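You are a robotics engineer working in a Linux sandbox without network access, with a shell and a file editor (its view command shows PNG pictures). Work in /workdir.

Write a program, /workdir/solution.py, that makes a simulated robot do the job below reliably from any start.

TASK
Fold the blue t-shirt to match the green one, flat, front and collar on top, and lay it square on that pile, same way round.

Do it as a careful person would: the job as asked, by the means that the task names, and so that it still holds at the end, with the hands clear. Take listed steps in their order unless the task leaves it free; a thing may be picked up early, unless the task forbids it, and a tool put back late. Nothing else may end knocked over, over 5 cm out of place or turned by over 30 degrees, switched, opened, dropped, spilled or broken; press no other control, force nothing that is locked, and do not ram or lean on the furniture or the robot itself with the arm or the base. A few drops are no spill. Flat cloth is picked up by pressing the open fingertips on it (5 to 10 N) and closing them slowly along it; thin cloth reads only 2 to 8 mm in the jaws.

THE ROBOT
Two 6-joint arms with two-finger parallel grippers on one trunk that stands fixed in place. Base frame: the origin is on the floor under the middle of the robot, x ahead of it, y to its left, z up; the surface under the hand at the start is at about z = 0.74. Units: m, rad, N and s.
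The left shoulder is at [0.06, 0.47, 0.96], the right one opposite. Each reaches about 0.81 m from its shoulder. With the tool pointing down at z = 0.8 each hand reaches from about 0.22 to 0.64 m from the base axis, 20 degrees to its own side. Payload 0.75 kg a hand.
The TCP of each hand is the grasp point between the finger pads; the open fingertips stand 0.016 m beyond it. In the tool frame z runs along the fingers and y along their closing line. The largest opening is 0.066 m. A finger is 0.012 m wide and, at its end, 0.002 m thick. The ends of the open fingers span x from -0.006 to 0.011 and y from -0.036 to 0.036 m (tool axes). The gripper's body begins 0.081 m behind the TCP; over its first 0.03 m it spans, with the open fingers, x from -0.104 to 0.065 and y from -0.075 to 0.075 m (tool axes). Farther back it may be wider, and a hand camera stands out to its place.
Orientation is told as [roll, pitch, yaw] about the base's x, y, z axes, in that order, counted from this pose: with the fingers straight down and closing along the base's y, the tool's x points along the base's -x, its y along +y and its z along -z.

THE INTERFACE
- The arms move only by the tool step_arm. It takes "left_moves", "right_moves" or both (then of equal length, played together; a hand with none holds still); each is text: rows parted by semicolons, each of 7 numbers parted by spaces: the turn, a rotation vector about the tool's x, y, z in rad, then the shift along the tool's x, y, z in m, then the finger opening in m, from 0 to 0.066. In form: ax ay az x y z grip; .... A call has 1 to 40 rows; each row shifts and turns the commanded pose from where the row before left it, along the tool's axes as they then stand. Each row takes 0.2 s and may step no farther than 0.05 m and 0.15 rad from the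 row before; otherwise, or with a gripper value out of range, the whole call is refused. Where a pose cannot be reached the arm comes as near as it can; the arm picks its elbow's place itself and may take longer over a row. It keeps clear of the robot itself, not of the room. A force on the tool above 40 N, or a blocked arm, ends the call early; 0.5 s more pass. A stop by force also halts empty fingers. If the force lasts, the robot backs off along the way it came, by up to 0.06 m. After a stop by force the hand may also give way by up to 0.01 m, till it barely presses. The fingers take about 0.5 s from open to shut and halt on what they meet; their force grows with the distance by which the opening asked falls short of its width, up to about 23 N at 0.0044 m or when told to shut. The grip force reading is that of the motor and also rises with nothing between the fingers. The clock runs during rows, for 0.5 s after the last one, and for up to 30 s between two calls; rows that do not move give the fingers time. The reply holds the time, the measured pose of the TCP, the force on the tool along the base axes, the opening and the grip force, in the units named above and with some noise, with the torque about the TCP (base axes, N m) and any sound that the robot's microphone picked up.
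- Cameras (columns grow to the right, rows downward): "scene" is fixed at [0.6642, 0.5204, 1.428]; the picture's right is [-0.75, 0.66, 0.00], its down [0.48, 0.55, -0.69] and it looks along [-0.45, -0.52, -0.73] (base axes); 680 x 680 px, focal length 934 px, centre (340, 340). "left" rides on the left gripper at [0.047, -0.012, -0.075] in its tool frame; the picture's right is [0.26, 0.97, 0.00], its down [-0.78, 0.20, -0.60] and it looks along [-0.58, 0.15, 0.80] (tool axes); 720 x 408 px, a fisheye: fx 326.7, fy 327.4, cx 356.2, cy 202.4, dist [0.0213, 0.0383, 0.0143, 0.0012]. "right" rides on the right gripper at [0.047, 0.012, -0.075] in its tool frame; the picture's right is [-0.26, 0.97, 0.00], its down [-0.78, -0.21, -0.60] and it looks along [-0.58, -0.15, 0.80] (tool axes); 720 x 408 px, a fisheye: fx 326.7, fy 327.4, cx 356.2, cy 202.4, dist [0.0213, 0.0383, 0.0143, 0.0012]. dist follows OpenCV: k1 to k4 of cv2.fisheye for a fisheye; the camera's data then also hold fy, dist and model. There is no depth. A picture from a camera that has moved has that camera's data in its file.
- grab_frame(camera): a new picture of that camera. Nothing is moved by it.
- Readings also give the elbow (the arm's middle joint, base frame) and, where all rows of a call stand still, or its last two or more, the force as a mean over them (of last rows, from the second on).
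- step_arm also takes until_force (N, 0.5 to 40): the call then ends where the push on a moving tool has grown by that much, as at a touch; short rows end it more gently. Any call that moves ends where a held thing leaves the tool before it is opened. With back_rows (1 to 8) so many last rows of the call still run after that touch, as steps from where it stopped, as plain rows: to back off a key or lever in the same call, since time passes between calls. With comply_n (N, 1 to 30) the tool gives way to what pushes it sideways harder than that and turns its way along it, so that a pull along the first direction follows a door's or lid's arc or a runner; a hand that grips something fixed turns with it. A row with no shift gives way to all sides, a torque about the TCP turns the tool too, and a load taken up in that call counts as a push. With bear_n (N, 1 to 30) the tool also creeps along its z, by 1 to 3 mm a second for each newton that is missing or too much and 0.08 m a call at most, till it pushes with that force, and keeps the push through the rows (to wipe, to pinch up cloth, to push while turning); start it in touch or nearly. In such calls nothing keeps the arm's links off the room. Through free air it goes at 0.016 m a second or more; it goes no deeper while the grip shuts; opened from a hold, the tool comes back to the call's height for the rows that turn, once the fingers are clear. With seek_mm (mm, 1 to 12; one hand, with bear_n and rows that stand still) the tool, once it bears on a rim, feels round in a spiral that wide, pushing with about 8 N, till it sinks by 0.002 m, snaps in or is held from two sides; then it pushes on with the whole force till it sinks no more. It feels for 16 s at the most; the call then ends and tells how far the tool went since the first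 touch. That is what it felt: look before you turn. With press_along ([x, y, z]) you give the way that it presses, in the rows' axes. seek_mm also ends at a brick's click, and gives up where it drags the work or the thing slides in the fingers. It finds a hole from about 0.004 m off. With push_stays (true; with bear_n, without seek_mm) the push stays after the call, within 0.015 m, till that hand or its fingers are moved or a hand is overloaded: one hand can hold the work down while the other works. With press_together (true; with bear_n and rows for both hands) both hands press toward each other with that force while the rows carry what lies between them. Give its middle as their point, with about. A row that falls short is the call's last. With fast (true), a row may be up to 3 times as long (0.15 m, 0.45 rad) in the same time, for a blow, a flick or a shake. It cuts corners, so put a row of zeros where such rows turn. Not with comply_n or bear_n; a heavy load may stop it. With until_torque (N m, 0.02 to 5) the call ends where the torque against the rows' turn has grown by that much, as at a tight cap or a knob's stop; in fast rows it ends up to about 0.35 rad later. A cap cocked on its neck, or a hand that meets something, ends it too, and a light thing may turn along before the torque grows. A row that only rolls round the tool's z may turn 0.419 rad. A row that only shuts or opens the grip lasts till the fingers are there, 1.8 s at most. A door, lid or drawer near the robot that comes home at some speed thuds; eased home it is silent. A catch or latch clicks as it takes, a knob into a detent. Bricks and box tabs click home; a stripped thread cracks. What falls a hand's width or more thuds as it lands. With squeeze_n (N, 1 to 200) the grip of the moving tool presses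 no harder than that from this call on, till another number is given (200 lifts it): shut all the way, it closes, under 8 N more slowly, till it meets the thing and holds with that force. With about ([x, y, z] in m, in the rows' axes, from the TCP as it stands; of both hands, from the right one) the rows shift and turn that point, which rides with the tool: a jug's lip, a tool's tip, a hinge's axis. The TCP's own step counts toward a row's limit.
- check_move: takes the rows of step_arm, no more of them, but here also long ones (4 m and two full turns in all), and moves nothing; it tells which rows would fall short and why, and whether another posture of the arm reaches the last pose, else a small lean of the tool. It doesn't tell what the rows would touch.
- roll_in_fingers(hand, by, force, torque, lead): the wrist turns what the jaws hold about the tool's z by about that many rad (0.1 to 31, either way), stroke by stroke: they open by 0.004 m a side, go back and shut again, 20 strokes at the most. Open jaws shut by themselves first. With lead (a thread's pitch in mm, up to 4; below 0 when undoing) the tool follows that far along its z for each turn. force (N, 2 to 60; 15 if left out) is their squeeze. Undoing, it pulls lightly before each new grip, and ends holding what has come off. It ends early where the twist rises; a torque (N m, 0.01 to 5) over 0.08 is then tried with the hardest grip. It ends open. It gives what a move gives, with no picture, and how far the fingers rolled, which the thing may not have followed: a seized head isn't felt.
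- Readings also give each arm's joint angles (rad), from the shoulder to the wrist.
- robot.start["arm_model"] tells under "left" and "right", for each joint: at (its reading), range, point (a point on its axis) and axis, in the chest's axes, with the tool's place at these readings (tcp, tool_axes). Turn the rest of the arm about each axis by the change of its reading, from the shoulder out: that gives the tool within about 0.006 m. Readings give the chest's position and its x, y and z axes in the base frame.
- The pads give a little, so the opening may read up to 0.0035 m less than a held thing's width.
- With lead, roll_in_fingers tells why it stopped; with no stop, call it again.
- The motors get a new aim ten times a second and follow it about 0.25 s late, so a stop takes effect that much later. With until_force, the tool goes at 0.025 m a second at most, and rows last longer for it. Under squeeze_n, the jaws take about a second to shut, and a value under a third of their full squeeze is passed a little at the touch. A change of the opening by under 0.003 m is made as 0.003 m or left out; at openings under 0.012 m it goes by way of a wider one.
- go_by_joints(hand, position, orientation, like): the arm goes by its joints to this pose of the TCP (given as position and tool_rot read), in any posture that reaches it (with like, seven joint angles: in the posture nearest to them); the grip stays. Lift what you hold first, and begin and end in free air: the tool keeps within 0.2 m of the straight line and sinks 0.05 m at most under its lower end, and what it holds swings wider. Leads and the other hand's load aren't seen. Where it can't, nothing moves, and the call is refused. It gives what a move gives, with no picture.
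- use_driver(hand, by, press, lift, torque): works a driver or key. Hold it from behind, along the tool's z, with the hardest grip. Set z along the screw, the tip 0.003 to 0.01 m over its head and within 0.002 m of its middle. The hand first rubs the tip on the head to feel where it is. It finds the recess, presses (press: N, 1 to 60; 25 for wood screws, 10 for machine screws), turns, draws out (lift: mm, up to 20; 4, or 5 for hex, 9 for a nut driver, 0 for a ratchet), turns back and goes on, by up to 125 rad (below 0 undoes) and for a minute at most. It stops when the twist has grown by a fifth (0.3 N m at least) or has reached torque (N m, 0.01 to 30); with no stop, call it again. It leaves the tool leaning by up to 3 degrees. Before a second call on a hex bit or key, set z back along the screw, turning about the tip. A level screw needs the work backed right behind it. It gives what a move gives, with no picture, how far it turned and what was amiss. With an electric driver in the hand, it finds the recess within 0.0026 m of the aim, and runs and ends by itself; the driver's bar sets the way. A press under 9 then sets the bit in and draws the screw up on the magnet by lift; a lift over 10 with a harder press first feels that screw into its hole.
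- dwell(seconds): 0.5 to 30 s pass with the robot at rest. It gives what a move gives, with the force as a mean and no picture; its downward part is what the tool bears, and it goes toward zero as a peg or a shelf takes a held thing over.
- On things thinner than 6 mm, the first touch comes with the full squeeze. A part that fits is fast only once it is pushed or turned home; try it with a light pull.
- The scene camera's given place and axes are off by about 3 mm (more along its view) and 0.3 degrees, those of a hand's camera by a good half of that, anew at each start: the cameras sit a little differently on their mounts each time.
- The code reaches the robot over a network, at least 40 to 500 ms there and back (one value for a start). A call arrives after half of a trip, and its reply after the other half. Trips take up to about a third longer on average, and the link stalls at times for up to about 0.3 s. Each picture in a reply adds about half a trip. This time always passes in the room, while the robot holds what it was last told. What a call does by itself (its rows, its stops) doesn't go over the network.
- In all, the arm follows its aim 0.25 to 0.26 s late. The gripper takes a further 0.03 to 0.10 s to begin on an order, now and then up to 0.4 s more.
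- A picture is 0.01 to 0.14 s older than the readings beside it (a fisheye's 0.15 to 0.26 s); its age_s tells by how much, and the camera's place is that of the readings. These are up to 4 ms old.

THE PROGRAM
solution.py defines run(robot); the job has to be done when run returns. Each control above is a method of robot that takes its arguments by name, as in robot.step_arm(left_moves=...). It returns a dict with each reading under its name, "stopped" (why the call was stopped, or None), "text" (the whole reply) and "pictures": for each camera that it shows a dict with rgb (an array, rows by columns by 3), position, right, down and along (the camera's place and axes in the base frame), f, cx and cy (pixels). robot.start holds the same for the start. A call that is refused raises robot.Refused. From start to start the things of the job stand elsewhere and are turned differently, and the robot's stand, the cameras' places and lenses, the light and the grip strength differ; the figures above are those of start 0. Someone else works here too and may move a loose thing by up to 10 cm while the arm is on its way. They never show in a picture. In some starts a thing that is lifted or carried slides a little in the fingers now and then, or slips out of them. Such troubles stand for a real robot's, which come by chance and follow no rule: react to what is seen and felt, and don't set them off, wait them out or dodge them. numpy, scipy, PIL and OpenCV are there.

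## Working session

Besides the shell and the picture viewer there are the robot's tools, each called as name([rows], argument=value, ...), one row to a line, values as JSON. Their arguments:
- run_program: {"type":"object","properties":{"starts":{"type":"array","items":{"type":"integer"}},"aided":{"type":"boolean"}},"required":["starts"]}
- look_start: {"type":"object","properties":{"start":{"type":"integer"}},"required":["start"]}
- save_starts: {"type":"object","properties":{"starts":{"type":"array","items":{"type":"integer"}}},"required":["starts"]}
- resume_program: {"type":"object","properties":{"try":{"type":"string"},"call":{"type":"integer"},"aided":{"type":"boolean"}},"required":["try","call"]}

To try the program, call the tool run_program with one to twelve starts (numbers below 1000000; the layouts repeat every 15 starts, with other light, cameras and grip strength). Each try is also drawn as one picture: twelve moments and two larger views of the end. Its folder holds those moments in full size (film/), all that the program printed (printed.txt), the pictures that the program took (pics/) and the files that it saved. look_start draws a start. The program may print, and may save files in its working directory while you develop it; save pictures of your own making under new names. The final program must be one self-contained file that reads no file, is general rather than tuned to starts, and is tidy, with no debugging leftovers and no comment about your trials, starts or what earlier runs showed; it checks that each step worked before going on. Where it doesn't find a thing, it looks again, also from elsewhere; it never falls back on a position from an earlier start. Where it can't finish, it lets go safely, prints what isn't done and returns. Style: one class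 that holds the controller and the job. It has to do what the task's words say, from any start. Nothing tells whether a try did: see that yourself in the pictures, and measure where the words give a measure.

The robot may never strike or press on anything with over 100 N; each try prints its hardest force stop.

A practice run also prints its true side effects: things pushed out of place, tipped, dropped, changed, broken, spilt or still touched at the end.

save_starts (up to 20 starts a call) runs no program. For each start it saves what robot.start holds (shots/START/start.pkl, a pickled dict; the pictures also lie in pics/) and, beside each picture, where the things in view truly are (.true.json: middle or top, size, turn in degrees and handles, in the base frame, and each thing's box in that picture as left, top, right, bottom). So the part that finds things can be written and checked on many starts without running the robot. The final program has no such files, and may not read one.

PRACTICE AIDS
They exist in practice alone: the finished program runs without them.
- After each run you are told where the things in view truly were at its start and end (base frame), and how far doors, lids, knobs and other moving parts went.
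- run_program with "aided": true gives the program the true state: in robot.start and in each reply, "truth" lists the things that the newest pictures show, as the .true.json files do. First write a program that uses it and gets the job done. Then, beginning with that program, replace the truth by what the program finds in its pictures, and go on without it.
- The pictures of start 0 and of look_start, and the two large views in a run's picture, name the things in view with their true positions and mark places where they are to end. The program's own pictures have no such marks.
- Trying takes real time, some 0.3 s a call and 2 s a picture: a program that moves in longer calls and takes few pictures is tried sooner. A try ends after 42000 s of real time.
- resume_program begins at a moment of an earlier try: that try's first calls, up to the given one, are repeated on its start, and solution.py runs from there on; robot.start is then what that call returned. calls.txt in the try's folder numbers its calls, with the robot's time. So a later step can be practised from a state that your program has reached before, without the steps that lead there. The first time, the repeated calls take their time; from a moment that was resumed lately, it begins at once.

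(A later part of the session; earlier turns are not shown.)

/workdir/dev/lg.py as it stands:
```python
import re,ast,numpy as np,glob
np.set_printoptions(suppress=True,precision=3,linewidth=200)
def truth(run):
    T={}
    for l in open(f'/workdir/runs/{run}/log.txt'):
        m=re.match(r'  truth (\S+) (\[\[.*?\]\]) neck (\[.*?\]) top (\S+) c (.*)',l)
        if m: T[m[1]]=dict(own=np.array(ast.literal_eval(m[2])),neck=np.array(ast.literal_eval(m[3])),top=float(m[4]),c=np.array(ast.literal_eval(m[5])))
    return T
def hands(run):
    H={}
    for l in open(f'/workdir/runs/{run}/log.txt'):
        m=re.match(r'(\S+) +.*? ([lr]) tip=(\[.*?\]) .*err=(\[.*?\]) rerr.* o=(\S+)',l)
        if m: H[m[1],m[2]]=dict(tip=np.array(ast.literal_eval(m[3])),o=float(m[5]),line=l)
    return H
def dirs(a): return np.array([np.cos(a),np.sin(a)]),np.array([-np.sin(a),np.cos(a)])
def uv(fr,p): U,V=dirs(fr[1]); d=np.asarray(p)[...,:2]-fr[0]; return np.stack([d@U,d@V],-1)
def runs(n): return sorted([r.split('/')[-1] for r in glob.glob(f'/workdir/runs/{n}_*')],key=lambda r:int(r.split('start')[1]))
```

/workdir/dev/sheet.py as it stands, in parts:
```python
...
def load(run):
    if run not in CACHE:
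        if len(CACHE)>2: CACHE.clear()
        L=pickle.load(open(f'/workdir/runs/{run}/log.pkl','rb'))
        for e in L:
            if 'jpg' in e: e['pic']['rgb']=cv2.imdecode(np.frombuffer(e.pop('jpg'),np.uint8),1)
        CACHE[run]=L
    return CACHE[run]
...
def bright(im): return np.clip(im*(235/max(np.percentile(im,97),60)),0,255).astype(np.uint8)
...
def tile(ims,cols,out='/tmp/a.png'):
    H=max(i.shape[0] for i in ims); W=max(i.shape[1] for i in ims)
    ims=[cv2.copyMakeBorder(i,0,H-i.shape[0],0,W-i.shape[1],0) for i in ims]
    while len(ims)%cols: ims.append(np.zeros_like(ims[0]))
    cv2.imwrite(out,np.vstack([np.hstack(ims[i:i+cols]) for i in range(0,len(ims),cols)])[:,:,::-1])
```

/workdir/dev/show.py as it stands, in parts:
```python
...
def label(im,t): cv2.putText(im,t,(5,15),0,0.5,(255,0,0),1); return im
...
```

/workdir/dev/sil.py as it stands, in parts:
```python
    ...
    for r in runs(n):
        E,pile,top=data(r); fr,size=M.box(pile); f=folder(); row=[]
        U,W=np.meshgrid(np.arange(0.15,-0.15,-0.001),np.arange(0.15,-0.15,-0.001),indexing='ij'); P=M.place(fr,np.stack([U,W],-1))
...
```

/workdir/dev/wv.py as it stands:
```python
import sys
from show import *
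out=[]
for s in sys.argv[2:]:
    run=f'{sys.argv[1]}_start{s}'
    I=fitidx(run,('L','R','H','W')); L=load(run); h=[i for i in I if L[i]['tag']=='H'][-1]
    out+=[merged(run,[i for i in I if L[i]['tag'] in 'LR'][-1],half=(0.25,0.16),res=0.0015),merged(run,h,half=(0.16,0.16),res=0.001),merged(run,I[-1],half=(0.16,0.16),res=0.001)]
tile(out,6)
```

```bash
cd /workdir/dev; grep -E "^FIT (cal|W|P|T)|PUSH|push|pile|MISS|Not done|SHORT" ../runs/023_start63/log.txt | cut -c1-220
```

```text
FIT cal green 2 1.0 fr=[0.155, -0.136] -22.9 cuts=[228.0, 80.0, 90.0, 229.0, 90.0, 95.0] box=[0.466, -0.271] -22.1 [0.221, 0.178] t=20.8 w=65 c=18
  pile {'green': ([0.457, -0.265], -22.0), 'red': ([0.451, -0.268], -25.0)}
FIT cal blue 2 1.0 fr=[0.218, 0.196] -3.9 cuts=[nan, nan, nan, nan, nan, nan] t=25.1 w=78 c=21
FIT W blue 2 0.96 fr=[0.432, 0.412] -91.0 cuts=[233.0, 69.0, 88.0, 243.0, 88.0, 99.0] box=[0.419, 0.068] -89.7 [0.212, 0.172] t=119.6 w=1705 c=72
FIT W blue 2 0.99 fr=[0.716, 0.117] -181.2 cuts=[233.0, 69.0, 88.0, 243.0, 88.0, 99.0] box=[0.372, 0.132] 180.0 [0.212, 0.172] t=135.8 w=1924 c=78
FIT W green 2 1.0 fr=[0.155, -0.135] -23.2 cuts=[229.0, 80.0, 91.0, 229.0, 90.0, 93.0] box=[0.466, -0.271] -22.0 [0.221, 0.177] t=144.1 w=1943 c=83
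  pile {'green': ([0.457, -0.265], -22.0), 'red': ([0.451, -0.268], -25.0)}
PUSH [ 0.466 -0.271] -22.0 goal [ 0.455 -0.127] 15.5 expect [ 0.455 -0.127] 15.5
  push 90.0 0.148 [37.5  7.7]
FIT P green 2 1.0 fr=[0.152, -0.217] 18.7 cuts=[229.0, 80.0, 90.0, 229.0, 90.0, 95.0] box=[0.474, -0.112] 19.6 [0.221, 0.178] t=160.2 w=1987 c=91
  pile {'green': ([0.462, -0.107], 19.0), 'red': ([0.464, -0.111], 17.0)}
MISS -12.3 [ 0.474 -0.112  0.342]
MISS -5.1 [ 0.474 -0.112  0.342]
FIT T blue 2 1.0 fr=[0.148, -0.204] -344.0 cuts=[222.0, 86.0, 96.0, 226.0, 96.0, 93.0] box=[0.473, -0.112] 17.9 [0.226, 0.186] t=210.6 w=3354 c=128
  pile {'green': ([0.462, -0.107], 19.0), 'red': ([0.464, -0.111], 17.0)}
PUSH [ 0.474 -0.112] 19.6 goal [ 0.485 -0.14 ] 26.9 expect [ 0.485 -0.14 ] 26.9
  push -90.0 0.03 [ 7.3 -2. ]
FIT P blue 2 1.0 fr=[0.168, -0.268] -336.8 cuts=[222.0, 86.0, 96.0, 226.0, 96.0, 93.0] box=[0.479, -0.136] 25.1 [0.226, 0.186] t=225.1 w=3429 c=136
  pile {'green': ([0.469, -0.13], 26.0), 'red': ([0.47, -0.135], 23.0)}
PUSH [ 0.48  -0.135] 26.8 goal [ 0.53  -0.266] -0.1 expect [ 0.53  -0.266] -0.1
  push -90.0 0.141 [-26.9   7.7]
FIT P blue 2 1.0 fr=[0.184, -0.23] -365.8 cuts=[222.0, 86.0, 96.0, 226.0, 96.0, 93.0] box=[0.519, -0.265] -3.9 [0.226, 0.186] t=240.5 w=3520 c=144
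  pile {'green': ([0.512, -0.258], -3.0), 'red': ([0.512, -0.256], -3.0)}
PUSH [ 0.521 -0.265] -2.2 goal [ 0.52  -0.281] -4.1 expect [ 0.52  -0.281] -4.1
  push -90.0 0.016 [-1.9 -0. ]
FIT P blue 2 1.0 fr=[0.185, -0.221] -369.6 cuts=[222.0, 86.0, 96.0, 226.0, 96.0, 93.0] box=[0.517, -0.278] -7.7 [0.226, 0.186] t=254.7 w=3579 c=152
  pile {'green': ([0.511, -0.271], -7.0), 'red': ([0.51, -0.272], -7.0)}
PUSH [ 0.519 -0.278] -6.0 goal [ 0.52  -0.262] -10.0 expect [ 0.52  -0.262] -10.0
  push 90.0 0.016 [-4.   5.4]
FIT P blue 2 1.0 fr=[0.188, -0.194] -371.3 cuts=[222.0, 86.0, 96.0, 226.0, 96.0, 93.0] box=[0.519, -0.262] -9.4 [0.226, 0.186] t=269.1 w=3639 c=160
  pile {'green': ([0.512, -0.255], -8.0), 'red': ([0.511, -0.261], -8.0)}
Not done: put the pile back (the pile is not back in its place).
```

View /workdir/runs/023_start65/film.png

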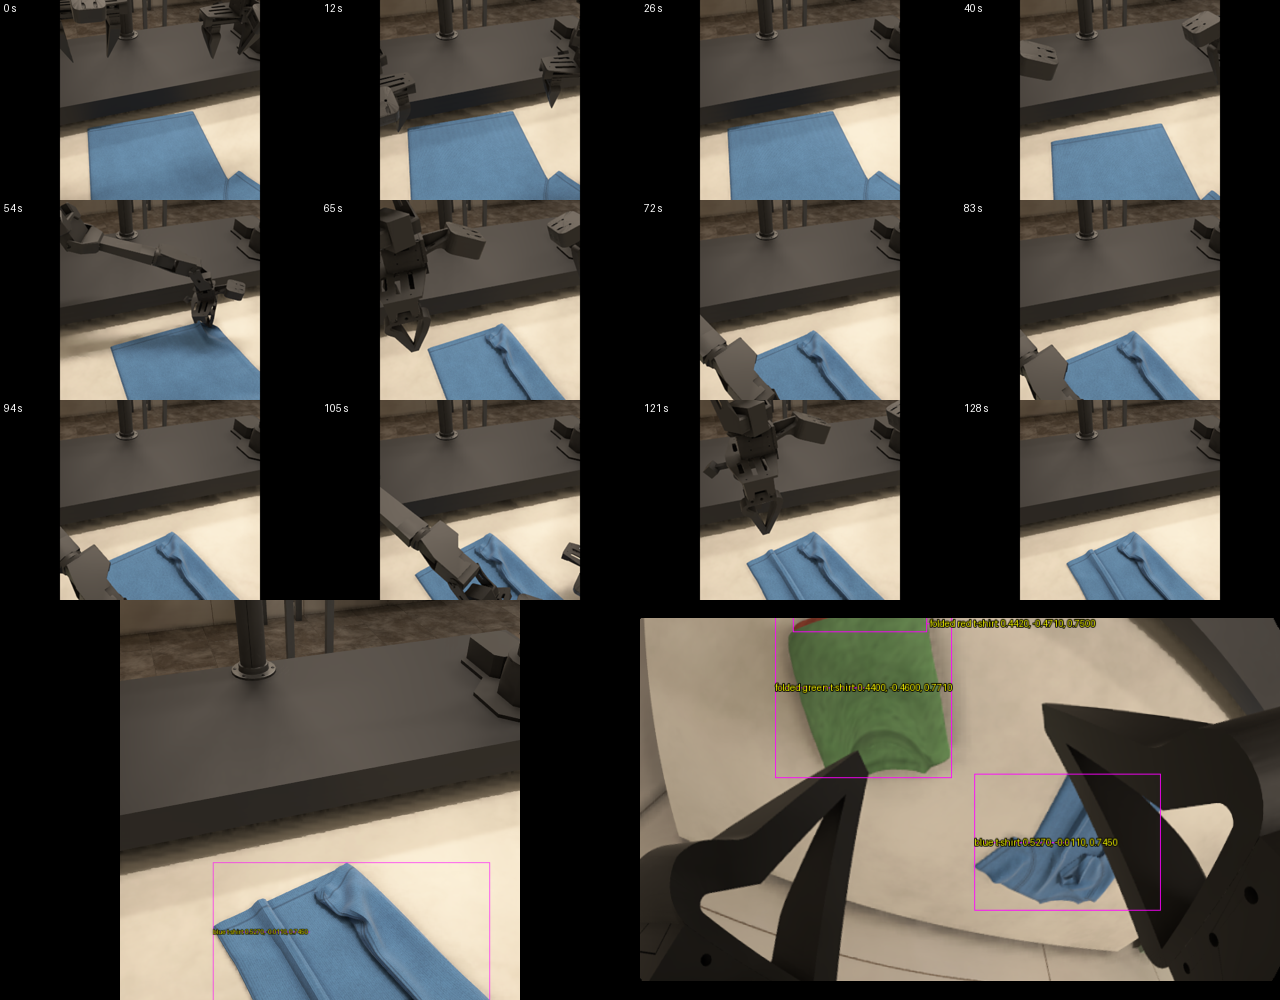

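```bash
cd /workdir/dev; export PYTHONPATH=.:$PYTHONPATH; sed -i 's/        E,pile,top=data(r); fr/        if "Tdown" not in [e["tag"] for e in load(r)]: continue\n        E,pile,top=data(r); fr/' sil.py; python3 sil.py 023; python3 hem2.py 023 | tail -22
```

```text
023 60    4.5    1.8    1.9   -2.4    4.0   -1.2   -6.0   -2.0   -2.8   -1.7    6.0    2.5    0.9  -12.6   -9.8  -31.2    5.3
023 61    3.3    0.7   -0.5   -0.5    3.9   -2.0   -5.0   -2.0   -0.1   -3.1   -1.5   -0.9    1.5   -5.2   -9.6  -20.6   -8.2
023 62    2.4    0.4    3.7   -0.4    4.6   -1.9   -1.0    1.0   -1.6    1.5    2.0    5.3    5.6  -23.2   -9.8  -10.3   -3.2
023 63    3.0   -0.2    1.7   -2.7    2.9   -3.5   -5.0   -1.0   -3.5   -2.9   -3.0    3.0    1.0  -18.9   -7.4  -17.7   10.0
023 64    3.7    0.1    0.8   -0.8    1.5   -2.0   -6.0   -5.0    0.7   -4.9   -3.4    2.4   -1.6  -12.1   -3.1   -9.9    4.3
023 66   -0.9    1.0    1.3   -0.0    4.2   -1.9   -4.0   -4.0    1.1    0.3    4.5   -0.4   -0.7  -12.1  -16.7  -20.2    4.5
023 67    3.4    0.7    0.4   -1.4    1.4   -0.8   -3.0    1.0   -3.9    1.4    5.9    3.2    2.1  -18.0  -11.0  -14.2    0.4
023 68    0.2    0.3    1.6   -0.5    2.3   -1.6   -2.0   -3.0    0.3    2.4    4.2    1.9   -1.2   -8.3   -9.0   -8.5    5.6
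023 69    2.4    0.2    1.7    0.0    2.0   -2.0   -7.0   -8.0   -1.1   -0.3    1.5    1.0    0.8   -7.8   -1.9  -20.1   20.8
023 70    1.4   -0.3    1.8   -0.1   -2.4   -2.8   -5.0   -4.0   -2.5    0.5   -1.1   -0.7   -1.8   -4.6   -9.1   -9.6    1.8
023 71    2.6    0.1    0.6   -0.0   -0.1   -2.1   -4.0   -1.0   -1.7    2.8    4.1    1.9    1.9  -11.5   -8.5   -8.0   -6.3
        strip fiterr  hemln collar   grip gripdn   dzup   dzdn  dopen  vgrip    vdn   fold collar  vfold   vfar  dneck   dhem
mean      2.4    0.4    1.4   -0.8    2.2   -2.0   -4.4   -2.5   -1.4   -0.4    1.7    1.7    0.8  -12.2   -8.7  -15.5    3.2
sd        1.5    0.6    1.0    0.9    2.0    0.7    1.7    2.5    1.6    2.4    3.3    1.8    2.0    5.6    3.7    6.9    7.6
fold     0.39   0.01   0.54  -0.40   0.29   0.17   0.46   0.55  -0.39   0.14   0.17   1.00   0.63  -0.87   0.18   0.18  -0.00
collar   0.32   0.19   0.34  -0.09   0.44   0.16   0.47   0.66  -0.38   0.27   0.23   0.63   1.00  -0.68  -0.11  -0.04  -0.34
vfold   -0.22  -0.09  -0.49   0.44  -0.43  -0.05  -0.49  -0.66   0.40  -0.09  -0.15  -0.87  -0.68   1.00   0.16  -0.05   0.07
vfar     0.50  -0.49   0.00  -0.02  -0.29  -0.23  -0.51  -0.48  -0.04  -0.38  -0.51   0.18  -0.11   0.16   1.00   0.16   0.46
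dneck   -0.30  -0.74   0.06   0.49  -0.55  -0.22   0.51   0.14   0.14   0.40  -0.22   0.18  -0.04  -0.05   0.16   1.00  -0.29
dhem    -0.09  -0.13   0.29  -0.16   0.01  -0.16  -0.49  -0.67  -0.03  -0.16  -0.07  -0.00  -0.34   0.07   0.46  -0.29   1.00
```

View /tmp/a.png

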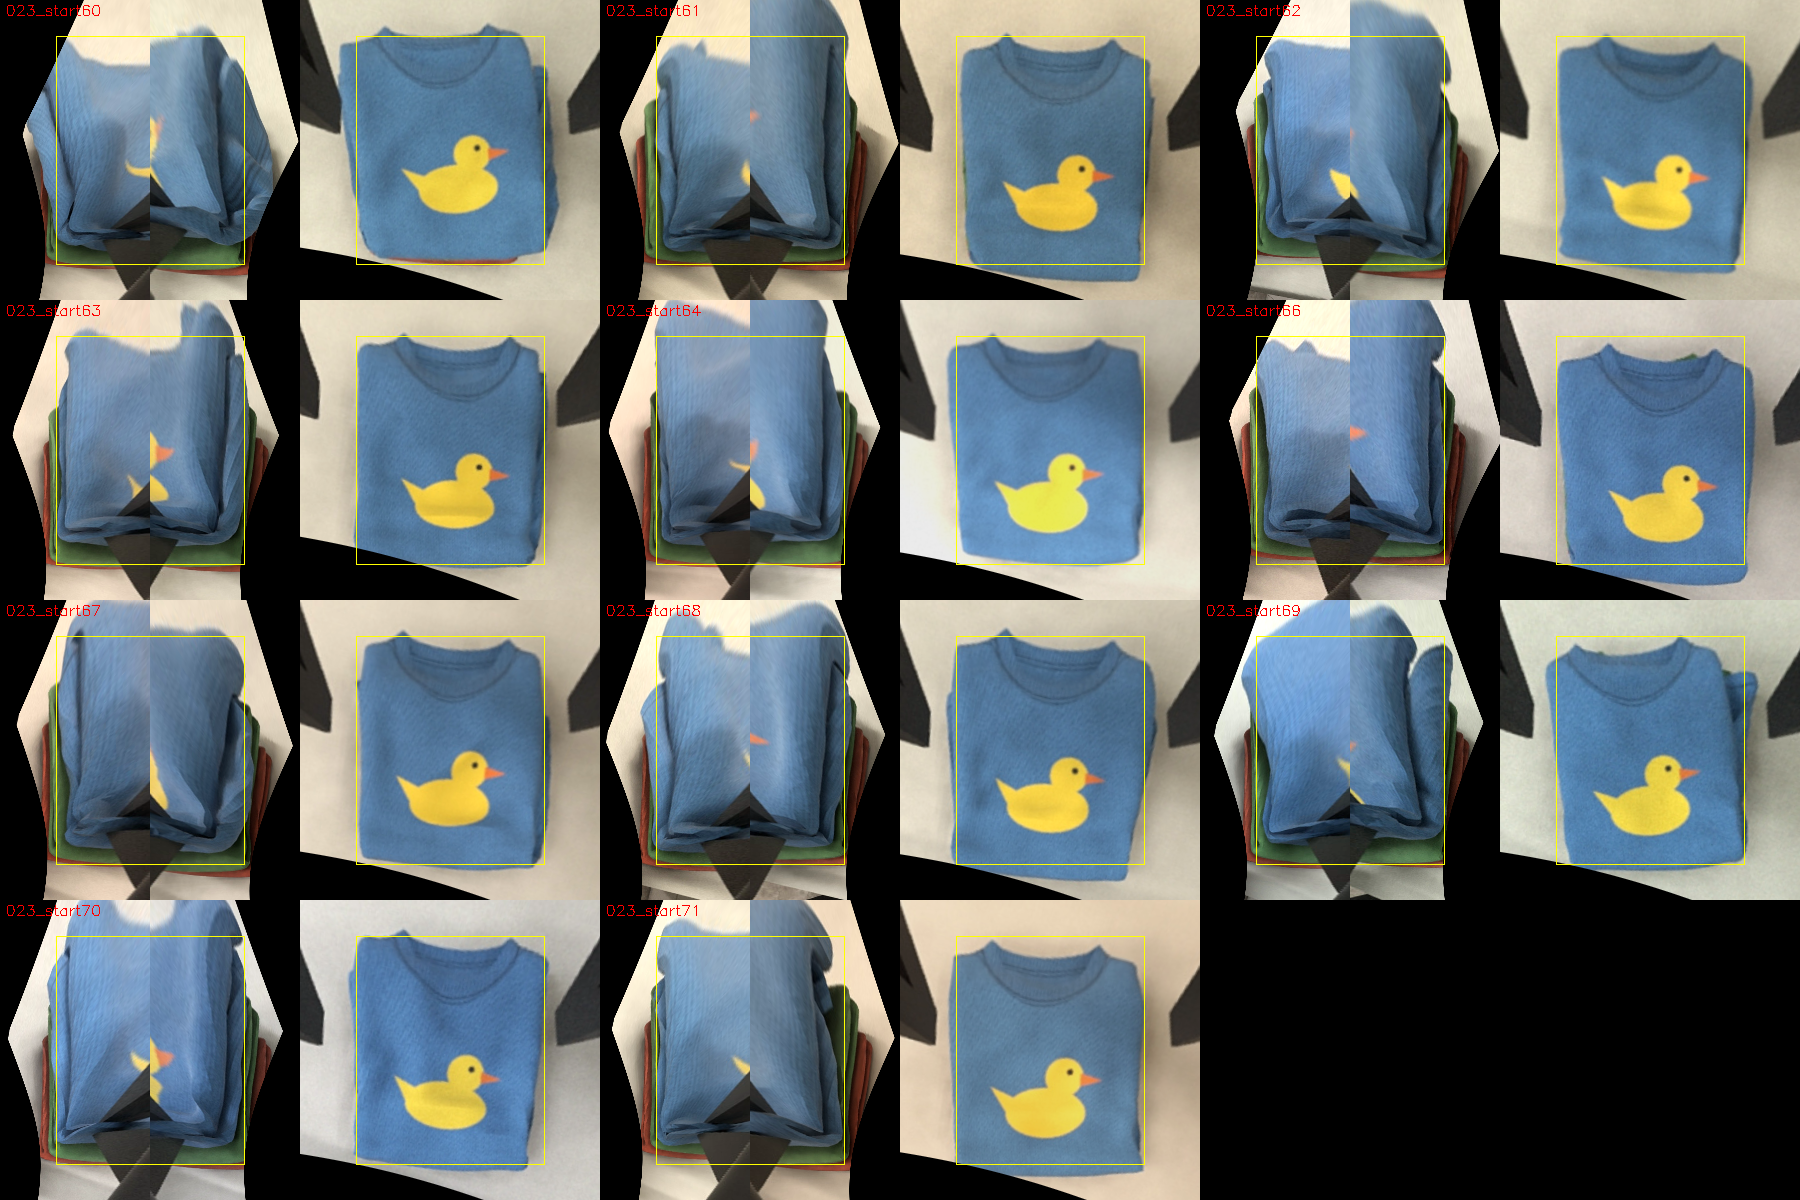

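```bash
cd /workdir/dev; export PYTHONPATH=.:$PYTHONPATH; python3 wv.py 023 60 69 61 62 63 64 66 67 68 70; python3 tp.py 023 2>/dev/null; grep -E "^FIT|^  H|^  T|shift|CREASE" ../runs/023_start60/log.txt | cut -c1-200
```

```text
023 60   1.0  -1.0  18.2  10.0  12.9   5.0  -1.0  -4.0 |   1.0   2.0  45.5  16.0  10.7   7.6   1.0   1.0
023 61   1.0 -12.7  25.2   8.0   9.0   5.8   1.0   6.0 |   1.0 -12.3  23.9  14.0   9.3   7.2   9.0  -0.0
023 62   1.0   4.7  28.9  10.0   8.9   8.1   5.0   3.0 |   1.0   1.2  34.0  11.0   8.1   6.5  -1.0   3.0
023 63   1.0   8.9  37.6   6.0   4.6   7.4  -0.0  10.0 |   1.0  10.3  22.5  14.0   5.7   6.7  -0.0   3.0
023 64   1.0  -6.6  33.3  12.0  11.3   5.7   2.0   2.0 |   1.0  -5.0  22.8  13.0   8.2   6.2   4.0   0.0
023 66   1.0  -9.1  21.9  11.0  12.6   7.0   1.0   3.0 |   1.0  -6.8  30.5  17.0  11.4   5.9   9.0   1.0
023 67   1.0 -14.6  25.8  16.0  15.8   5.3  -0.0  -3.0 |   1.0 -12.5  26.4  10.0   9.1   7.9   3.0  17.0
023 68   1.0  -9.8  28.0  11.0  10.2   5.3   1.0   2.0 |   1.0 -11.0  23.6  13.0   5.4   6.1   4.0  -2.0
023 69   1.0   3.4  31.1  11.0  12.9   6.4  -0.0   3.0 |   1.0  -5.5  26.1  12.0   7.2   6.0   3.0  -2.0
023 70   1.0   1.3  30.0   8.0  11.5   7.2   5.0   4.0 |   1.0  -9.5  21.2  12.0   7.5   6.3   1.0  -4.0
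023 71   1.0   2.8  22.9  12.0  12.9   5.1   5.0   3.0 |   1.0  -0.1  32.0  15.0   9.9   8.3   0.0  -1.0
n u inset z Fz open shx shy
[[ 1.   -2.97 27.53 10.45 11.15  6.21  1.73  2.64]
 [ 1.   -4.47 28.05 13.36  8.41  6.79  3.    1.45]]
[[0.   7.52 5.25 2.5  2.8  1.02 2.14 3.62]
 [0.   6.81 6.81 2.01 1.82 0.79 3.25 5.31]]
[  nan  0.51  0.49 -0.52 -0.54  1.    0.36  0.58]
[  nan  0.12  0.41  0.04  0.41  1.   -0.28  0.45]
FIT cal green 2 1.0 fr=[0.166, -0.303] 7.9 cuts=[230.0, 80.0, 90.0, 231.0, 89.0, 93.0] box=[0.504, -0.259] 8.9 [0.22, 0.176] t=21.9 w=66 c=18
FIT cal blue 2 1.0 fr=[0.296, 0.207] -8.4 cuts=[nan, nan, nan, nan, nan, nan] t=25.4 w=79 c=21
  shift R left [-5. -1.]
  shift R right [ 4. -7.]
CREASE -1 [0.073 0.099]
FIT R blue 2 1.0 fr=[0.278, 0.007] -7.4 cuts=[nan, nan, nan, 10.0, 75.0, 94.0] t=53.0 w=691 c=34
  shift L left [3. 1.]
  shift L right [8. 3.]
CREASE 1 [0.083 0.088]
FIT L blue 2 0.96 fr=[0.272, -0.011] 6.8 cuts=[3.0, 85.0, 86.0, 17.0, 80.0, 90.0] box=[0.5, 0.016] 6.3 [0.44, 0.17] t=79.6 w=1142 c=47
  shift H left [-2.  3.]
  shift H right [-7. -4.]
  Hpress     c=52 t=87.0 w=1182 l tip=[0.283, 0.055, 0.747] rot=[-100, -3, -37] err=[5, -3, 10] F=[-3.3, 4.3, 11.8] o=0.0533
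  Hpress     c=52 t=87.0 w=1182 r tip=[0.302, -0.067, 0.749] rot=[112, -12, 36] err=[1, 5, 12] F=[-4.7, -3.7, 10.2] o=0.0535
  Hshut      c=53 t=92.7 w=1341 l tip=[0.287, 0.054, 0.748] rot=[-99, -3, -38] err=[10, -4, 11] F=[1.2, 1.3, 12.3] o=0.0036
  Hshut      c=53 t=92.7 w=1341 r tip=[0.305, -0.066, 0.75] rot=[112, -11, 37] err=[5, 6, 13] F=[-0.4, -2.2, 10.1] o=0.0064
  Hheld      c=54 t=95.3 w=1407 l tip=[0.242, 0.061, 0.9] rot=[-98, -6, -34] err=[3, 4, -15] F=[1.3, -0.2, -3.8] o=0.0036
  Hheld      c=54 t=95.3 w=1407 r tip=[0.25, -0.08, 0.906] rot=[111, -14, 34] err=[0, 1, -9] F=[2.7, 2.3, -1.9] o=0.0062
  Hheld      c=55 t=98.6 w=1492 l tip=[0.518, 0.088, 0.782] rot=[-84, 4, -36] err=[0, 0, 2] F=[-5.5, 2.9, 1.5] o=0.0035
  Hheld      c=55 t=98.6 w=1492 r tip=[0.526, -0.049, 0.784] rot=[97, -4, 37] err=[-3, 1, 4] F=[-8.1, -3.8, 1.1] o=0.0062
  Hdown      c=55 t=98.6 w=1492 l tip=[0.518, 0.088, 0.782] rot=[-84, 4, -36] err=[0, 0, 2] F=[-5.5, 2.9, 1.5] o=0.0035
  Hdown      c=55 t=98.6 w=1492 r tip=[0.526, -0.049, 0.784] rot=[97, -4, 37] err=[-3, 1, 4] F=[-8.1, -3.8, 1.1] o=0.0062
FIT H blue 2 0.88 fr=[0.139, -0.032] 4.2 cuts=[230.0, 87.0, 127.0, 236.0, 90.0, 84.0] box=[0.478, 0.003] 11.0 [0.216, 0.194] t=104.3 w=1585 c=60
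FIT W blue 2 0.95 fr=[0.466, 0.405] -97.6 cuts=[230.0, 87.0, 127.0, 236.0, 90.0, 84.0] box=[0.432, 0.066] -90.8 [0.216, 0.194] t=121.4 w=1817 c=66
FIT W blue 2 0.9 fr=[0.715, 0.102] -185.0 cuts=[230.0, 87.0, 127.0, 236.0, 90.0, 84.0] box=[0.375, 0.121] -178.2 [0.216, 0.194] t=138.1 w=2017 c=72
FIT W green 2 1.0 fr=[0.166, -0.303] 7.9 cuts=[230.0, 80.0, 90.0, 231.0, 90.0, 93.0] box=[0.503, -0.259] 8.9 [0.219, 0.176] t=145.7 w=2034 c=77
FIT P green 2 1.0 fr=[0.141, -0.261] 21.8 cuts=[230.0, 79.0, 90.0, 230.0, 90.0, 94.0] box=[0.459, -0.138] 22.8 [0.22, 0.177] t=165.8 w=2079 c=85
  shift T left [-1. -4.]
  shift T right [1. 1.]
  Tpress     c=90 t=173.7 w=2131 l tip=[0.479, 0.18, 0.75] rot=[-88, 0, -34] err=[4, -1, 13] F=[-3.7, 1.5, 12.9] o=0.0463
  Tpress     c=90 t=173.7 w=2131 r tip=[0.47, 0.072, 0.756] rot=[92, -1, 36] err=[3, 8, 19] F=[4.0, 2.0, 10.7] o=0.0468
  Tshut      c=91 t=179.3 w=2340 l tip=[0.482, 0.178, 0.75] rot=[-88, 1, -34] err=[6, -2, 13] F=[-0.9, 0.4, 10.7] o=0.005
  Tshut      c=91 t=179.3 w=2340 r tip=[0.47, 0.072, 0.755] rot=[92, -1, 36] err=[3, 9, 18] F=[1.6, 1.7, 11.1] o=0.0076
  Theld      c=93 t=182.4 w=2444 l tip=[0.425, 0.183, 1.01] rot=[-89, 32, -50] err=[4, 1, -11] F=[4.0, -2.6, -1.6] o=0.0043
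  Theld      c=93 t=182.4 w=2444 r tip=[0.439, 0.056, 1.003] rot=[93, 27, 51] err=[-2, -4, -18] F=[4.9, 4.8, -0.5] o=0.0071
  Theld      c=95 t=186.2 w=2550 l tip=[0.567, -0.038, 1.019] rot=[-72, 46, -38] err=[2, 2, -2] F=[-5.1, 6.5, -1.2] o=0.0043
  Theld      c=95 t=186.2 w=2550 r tip=[0.617, -0.15, 1.019] rot=[111, 11, 60] err=[-5, 0, -2] F=[-9.7, -0.6, -2.2] o=0.0071
  Theld      c=97 t=188.7 w=2622 l tip=[0.48, -0.071, 0.914] rot=[-70, 40, -35] err=[4, 2, -24] F=[4.4, -6.6, -2.8] o=0.0043
  Theld      c=97 t=188.7 w=2622 r tip=[0.529, -0.181, 0.921] rot=[109, 6, 56] err=[-4, 1, -16] F=[5.6, 1.5, -1.2] o=0.0071
  Theld      c=99 t=192.0 w=2768 l tip=[0.348, -0.114, 0.807] rot=[-75, 25, -26] err=[6, 6, 3] F=[-2.0, 6.9, 2.7] o=0.0043
  Theld      c=99 t=192.0 w=2768 r tip=[0.401, -0.227, 0.809] rot=[114, 2, 37] err=[2, 4, 5] F=[0.3, 0.3, 2.0] o=0.0071
  Theld      c=103 t=197.1 w=3011 l tip=[0.564, -0.043, 1.005] rot=[-72, 46, -38] err=[-1, -2, -17] F=[-2.3, 1.8, -0.7] o=0.0043
  Theld      c=103 t=197.1 w=3011 r tip=[0.62, -0.152, 1.02] rot=[110, 11, 60] err=[-2, -2, -2] F=[-9.8, -1.6, -1.3] o=0.007
  Theld      c=105 t=198.5 w=3062 l tip=[0.57, -0.054, 1.02] rot=[-75, 44, -40] err=[-2, -2, -1] F=[-5.2, 5.4, -1.4] o=0.0043
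  Theld      c=105 t=198.5 w=3062 r tip=[0.624, -0.164, 1.004] rot=[108, 12, 59] err=[0, 1, -18] F=[8.8, 3.2, 0.7] o=0.007
  Theld      c=107 t=201.1 w=3148 l tip=[0.483, -0.079, 0.909] rot=[-73, 38, -37] err=[2, 1, -29] F=[4.8, -7.1, -1.5] o=0.0043
  Theld      c=107 t=201.1 w=3148 r tip=[0.53, -0.191, 0.92] rot=[106, 9, 56] err=[-3, 2, -17] F=[6.4, 1.0, -2.7] o=0.007
  Theld      c=109 t=204.4 w=3266 l tip=[0.351, -0.117, 0.804] rot=[-78, 23, -27] err=[6, 5, 0] F=[-0.6, 4.8, 2.3] o=0.0042
  Theld      c=109 t=204.4 w=3266 r tip=[0.399, -0.23, 0.81] rot=[112, 4, 37] err=[2, 4, 6] F=[0.8, -0.3, 2.8] o=0.0071
  Tdown      c=112 t=204.4 w=3298 l tip=[0.351, -0.117, 0.804] rot=[-78, 23, -27] err=[6, 5, 0] F=[-0.6, 4.8, 2.3] o=0.0042
  Tdown      c=112 t=204.4 w=3298 r tip=[0.399, -0.23, 0.81] rot=[112, 4, 37] err=[2, 4, 6] F=[0.8, -0.3, 2.8] o=0.0071
FIT T blue 2 0.99 fr=[0.152, -0.258] 23.3 cuts=[220.0, 76.0, 101.0, 220.0, 119.0, 104.0] box=[0.464, -0.135] 29.0 [0.231, 0.2] t=219.2 w=3421 c=122
FIT P blue 2 0.98 fr=[0.166, -0.282] 6.9 cuts=[220.0, 76.0, 101.0, 220.0, 119.0, 104.0] box=[0.5, -0.252] 12.6 [0.231, 0.2] t=235.2 w=3539 c=130
```

View /tmp/a.png

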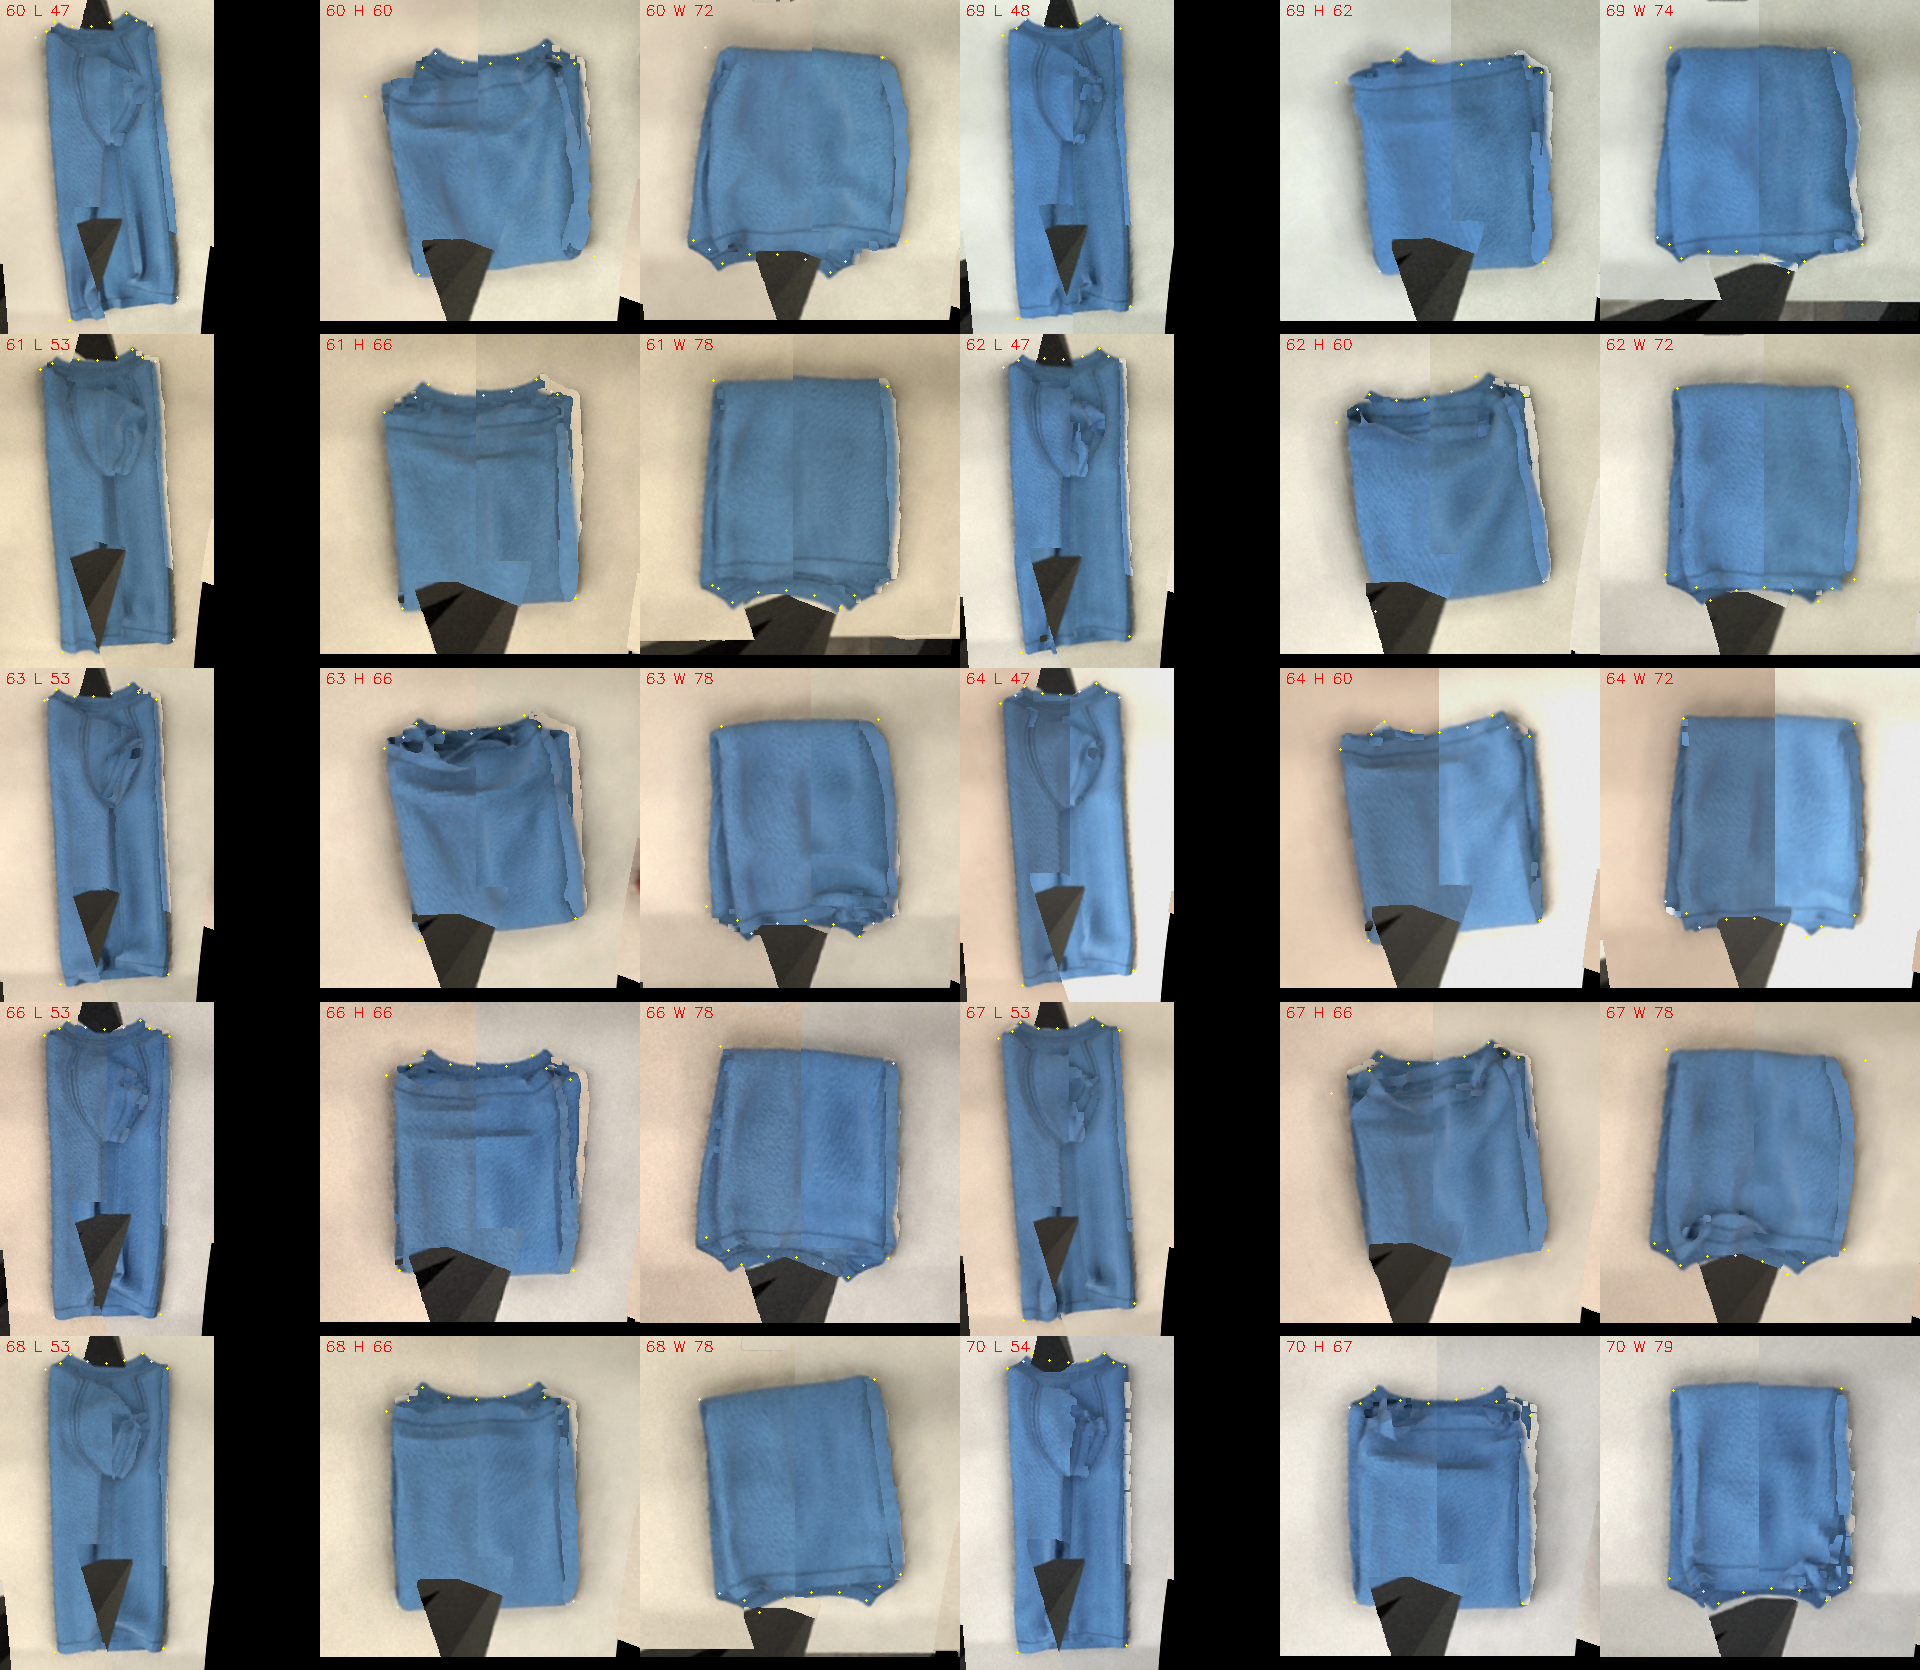

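```bash
cd /workdir/dev; export PYTHONPATH=.:$PYTHONPATH; python3 - <<'E'
from show import *
out=[]
for r in('020_start17','020_start26'):
    for e in load(r):
        if e['tag']=='Hheld': out.append(label(cv2.resize(bright(e['pic']['rgb']),None,fx=0.8 if e['cam']!='scene' else 0.48,fy=0.8 if e['cam']!='scene' else 0.48,interpolation=cv2.INTER_AREA),f"{r} {e['cam']} {e['n']}"))
tile(out,3)
E
```

```text
(no output)
```

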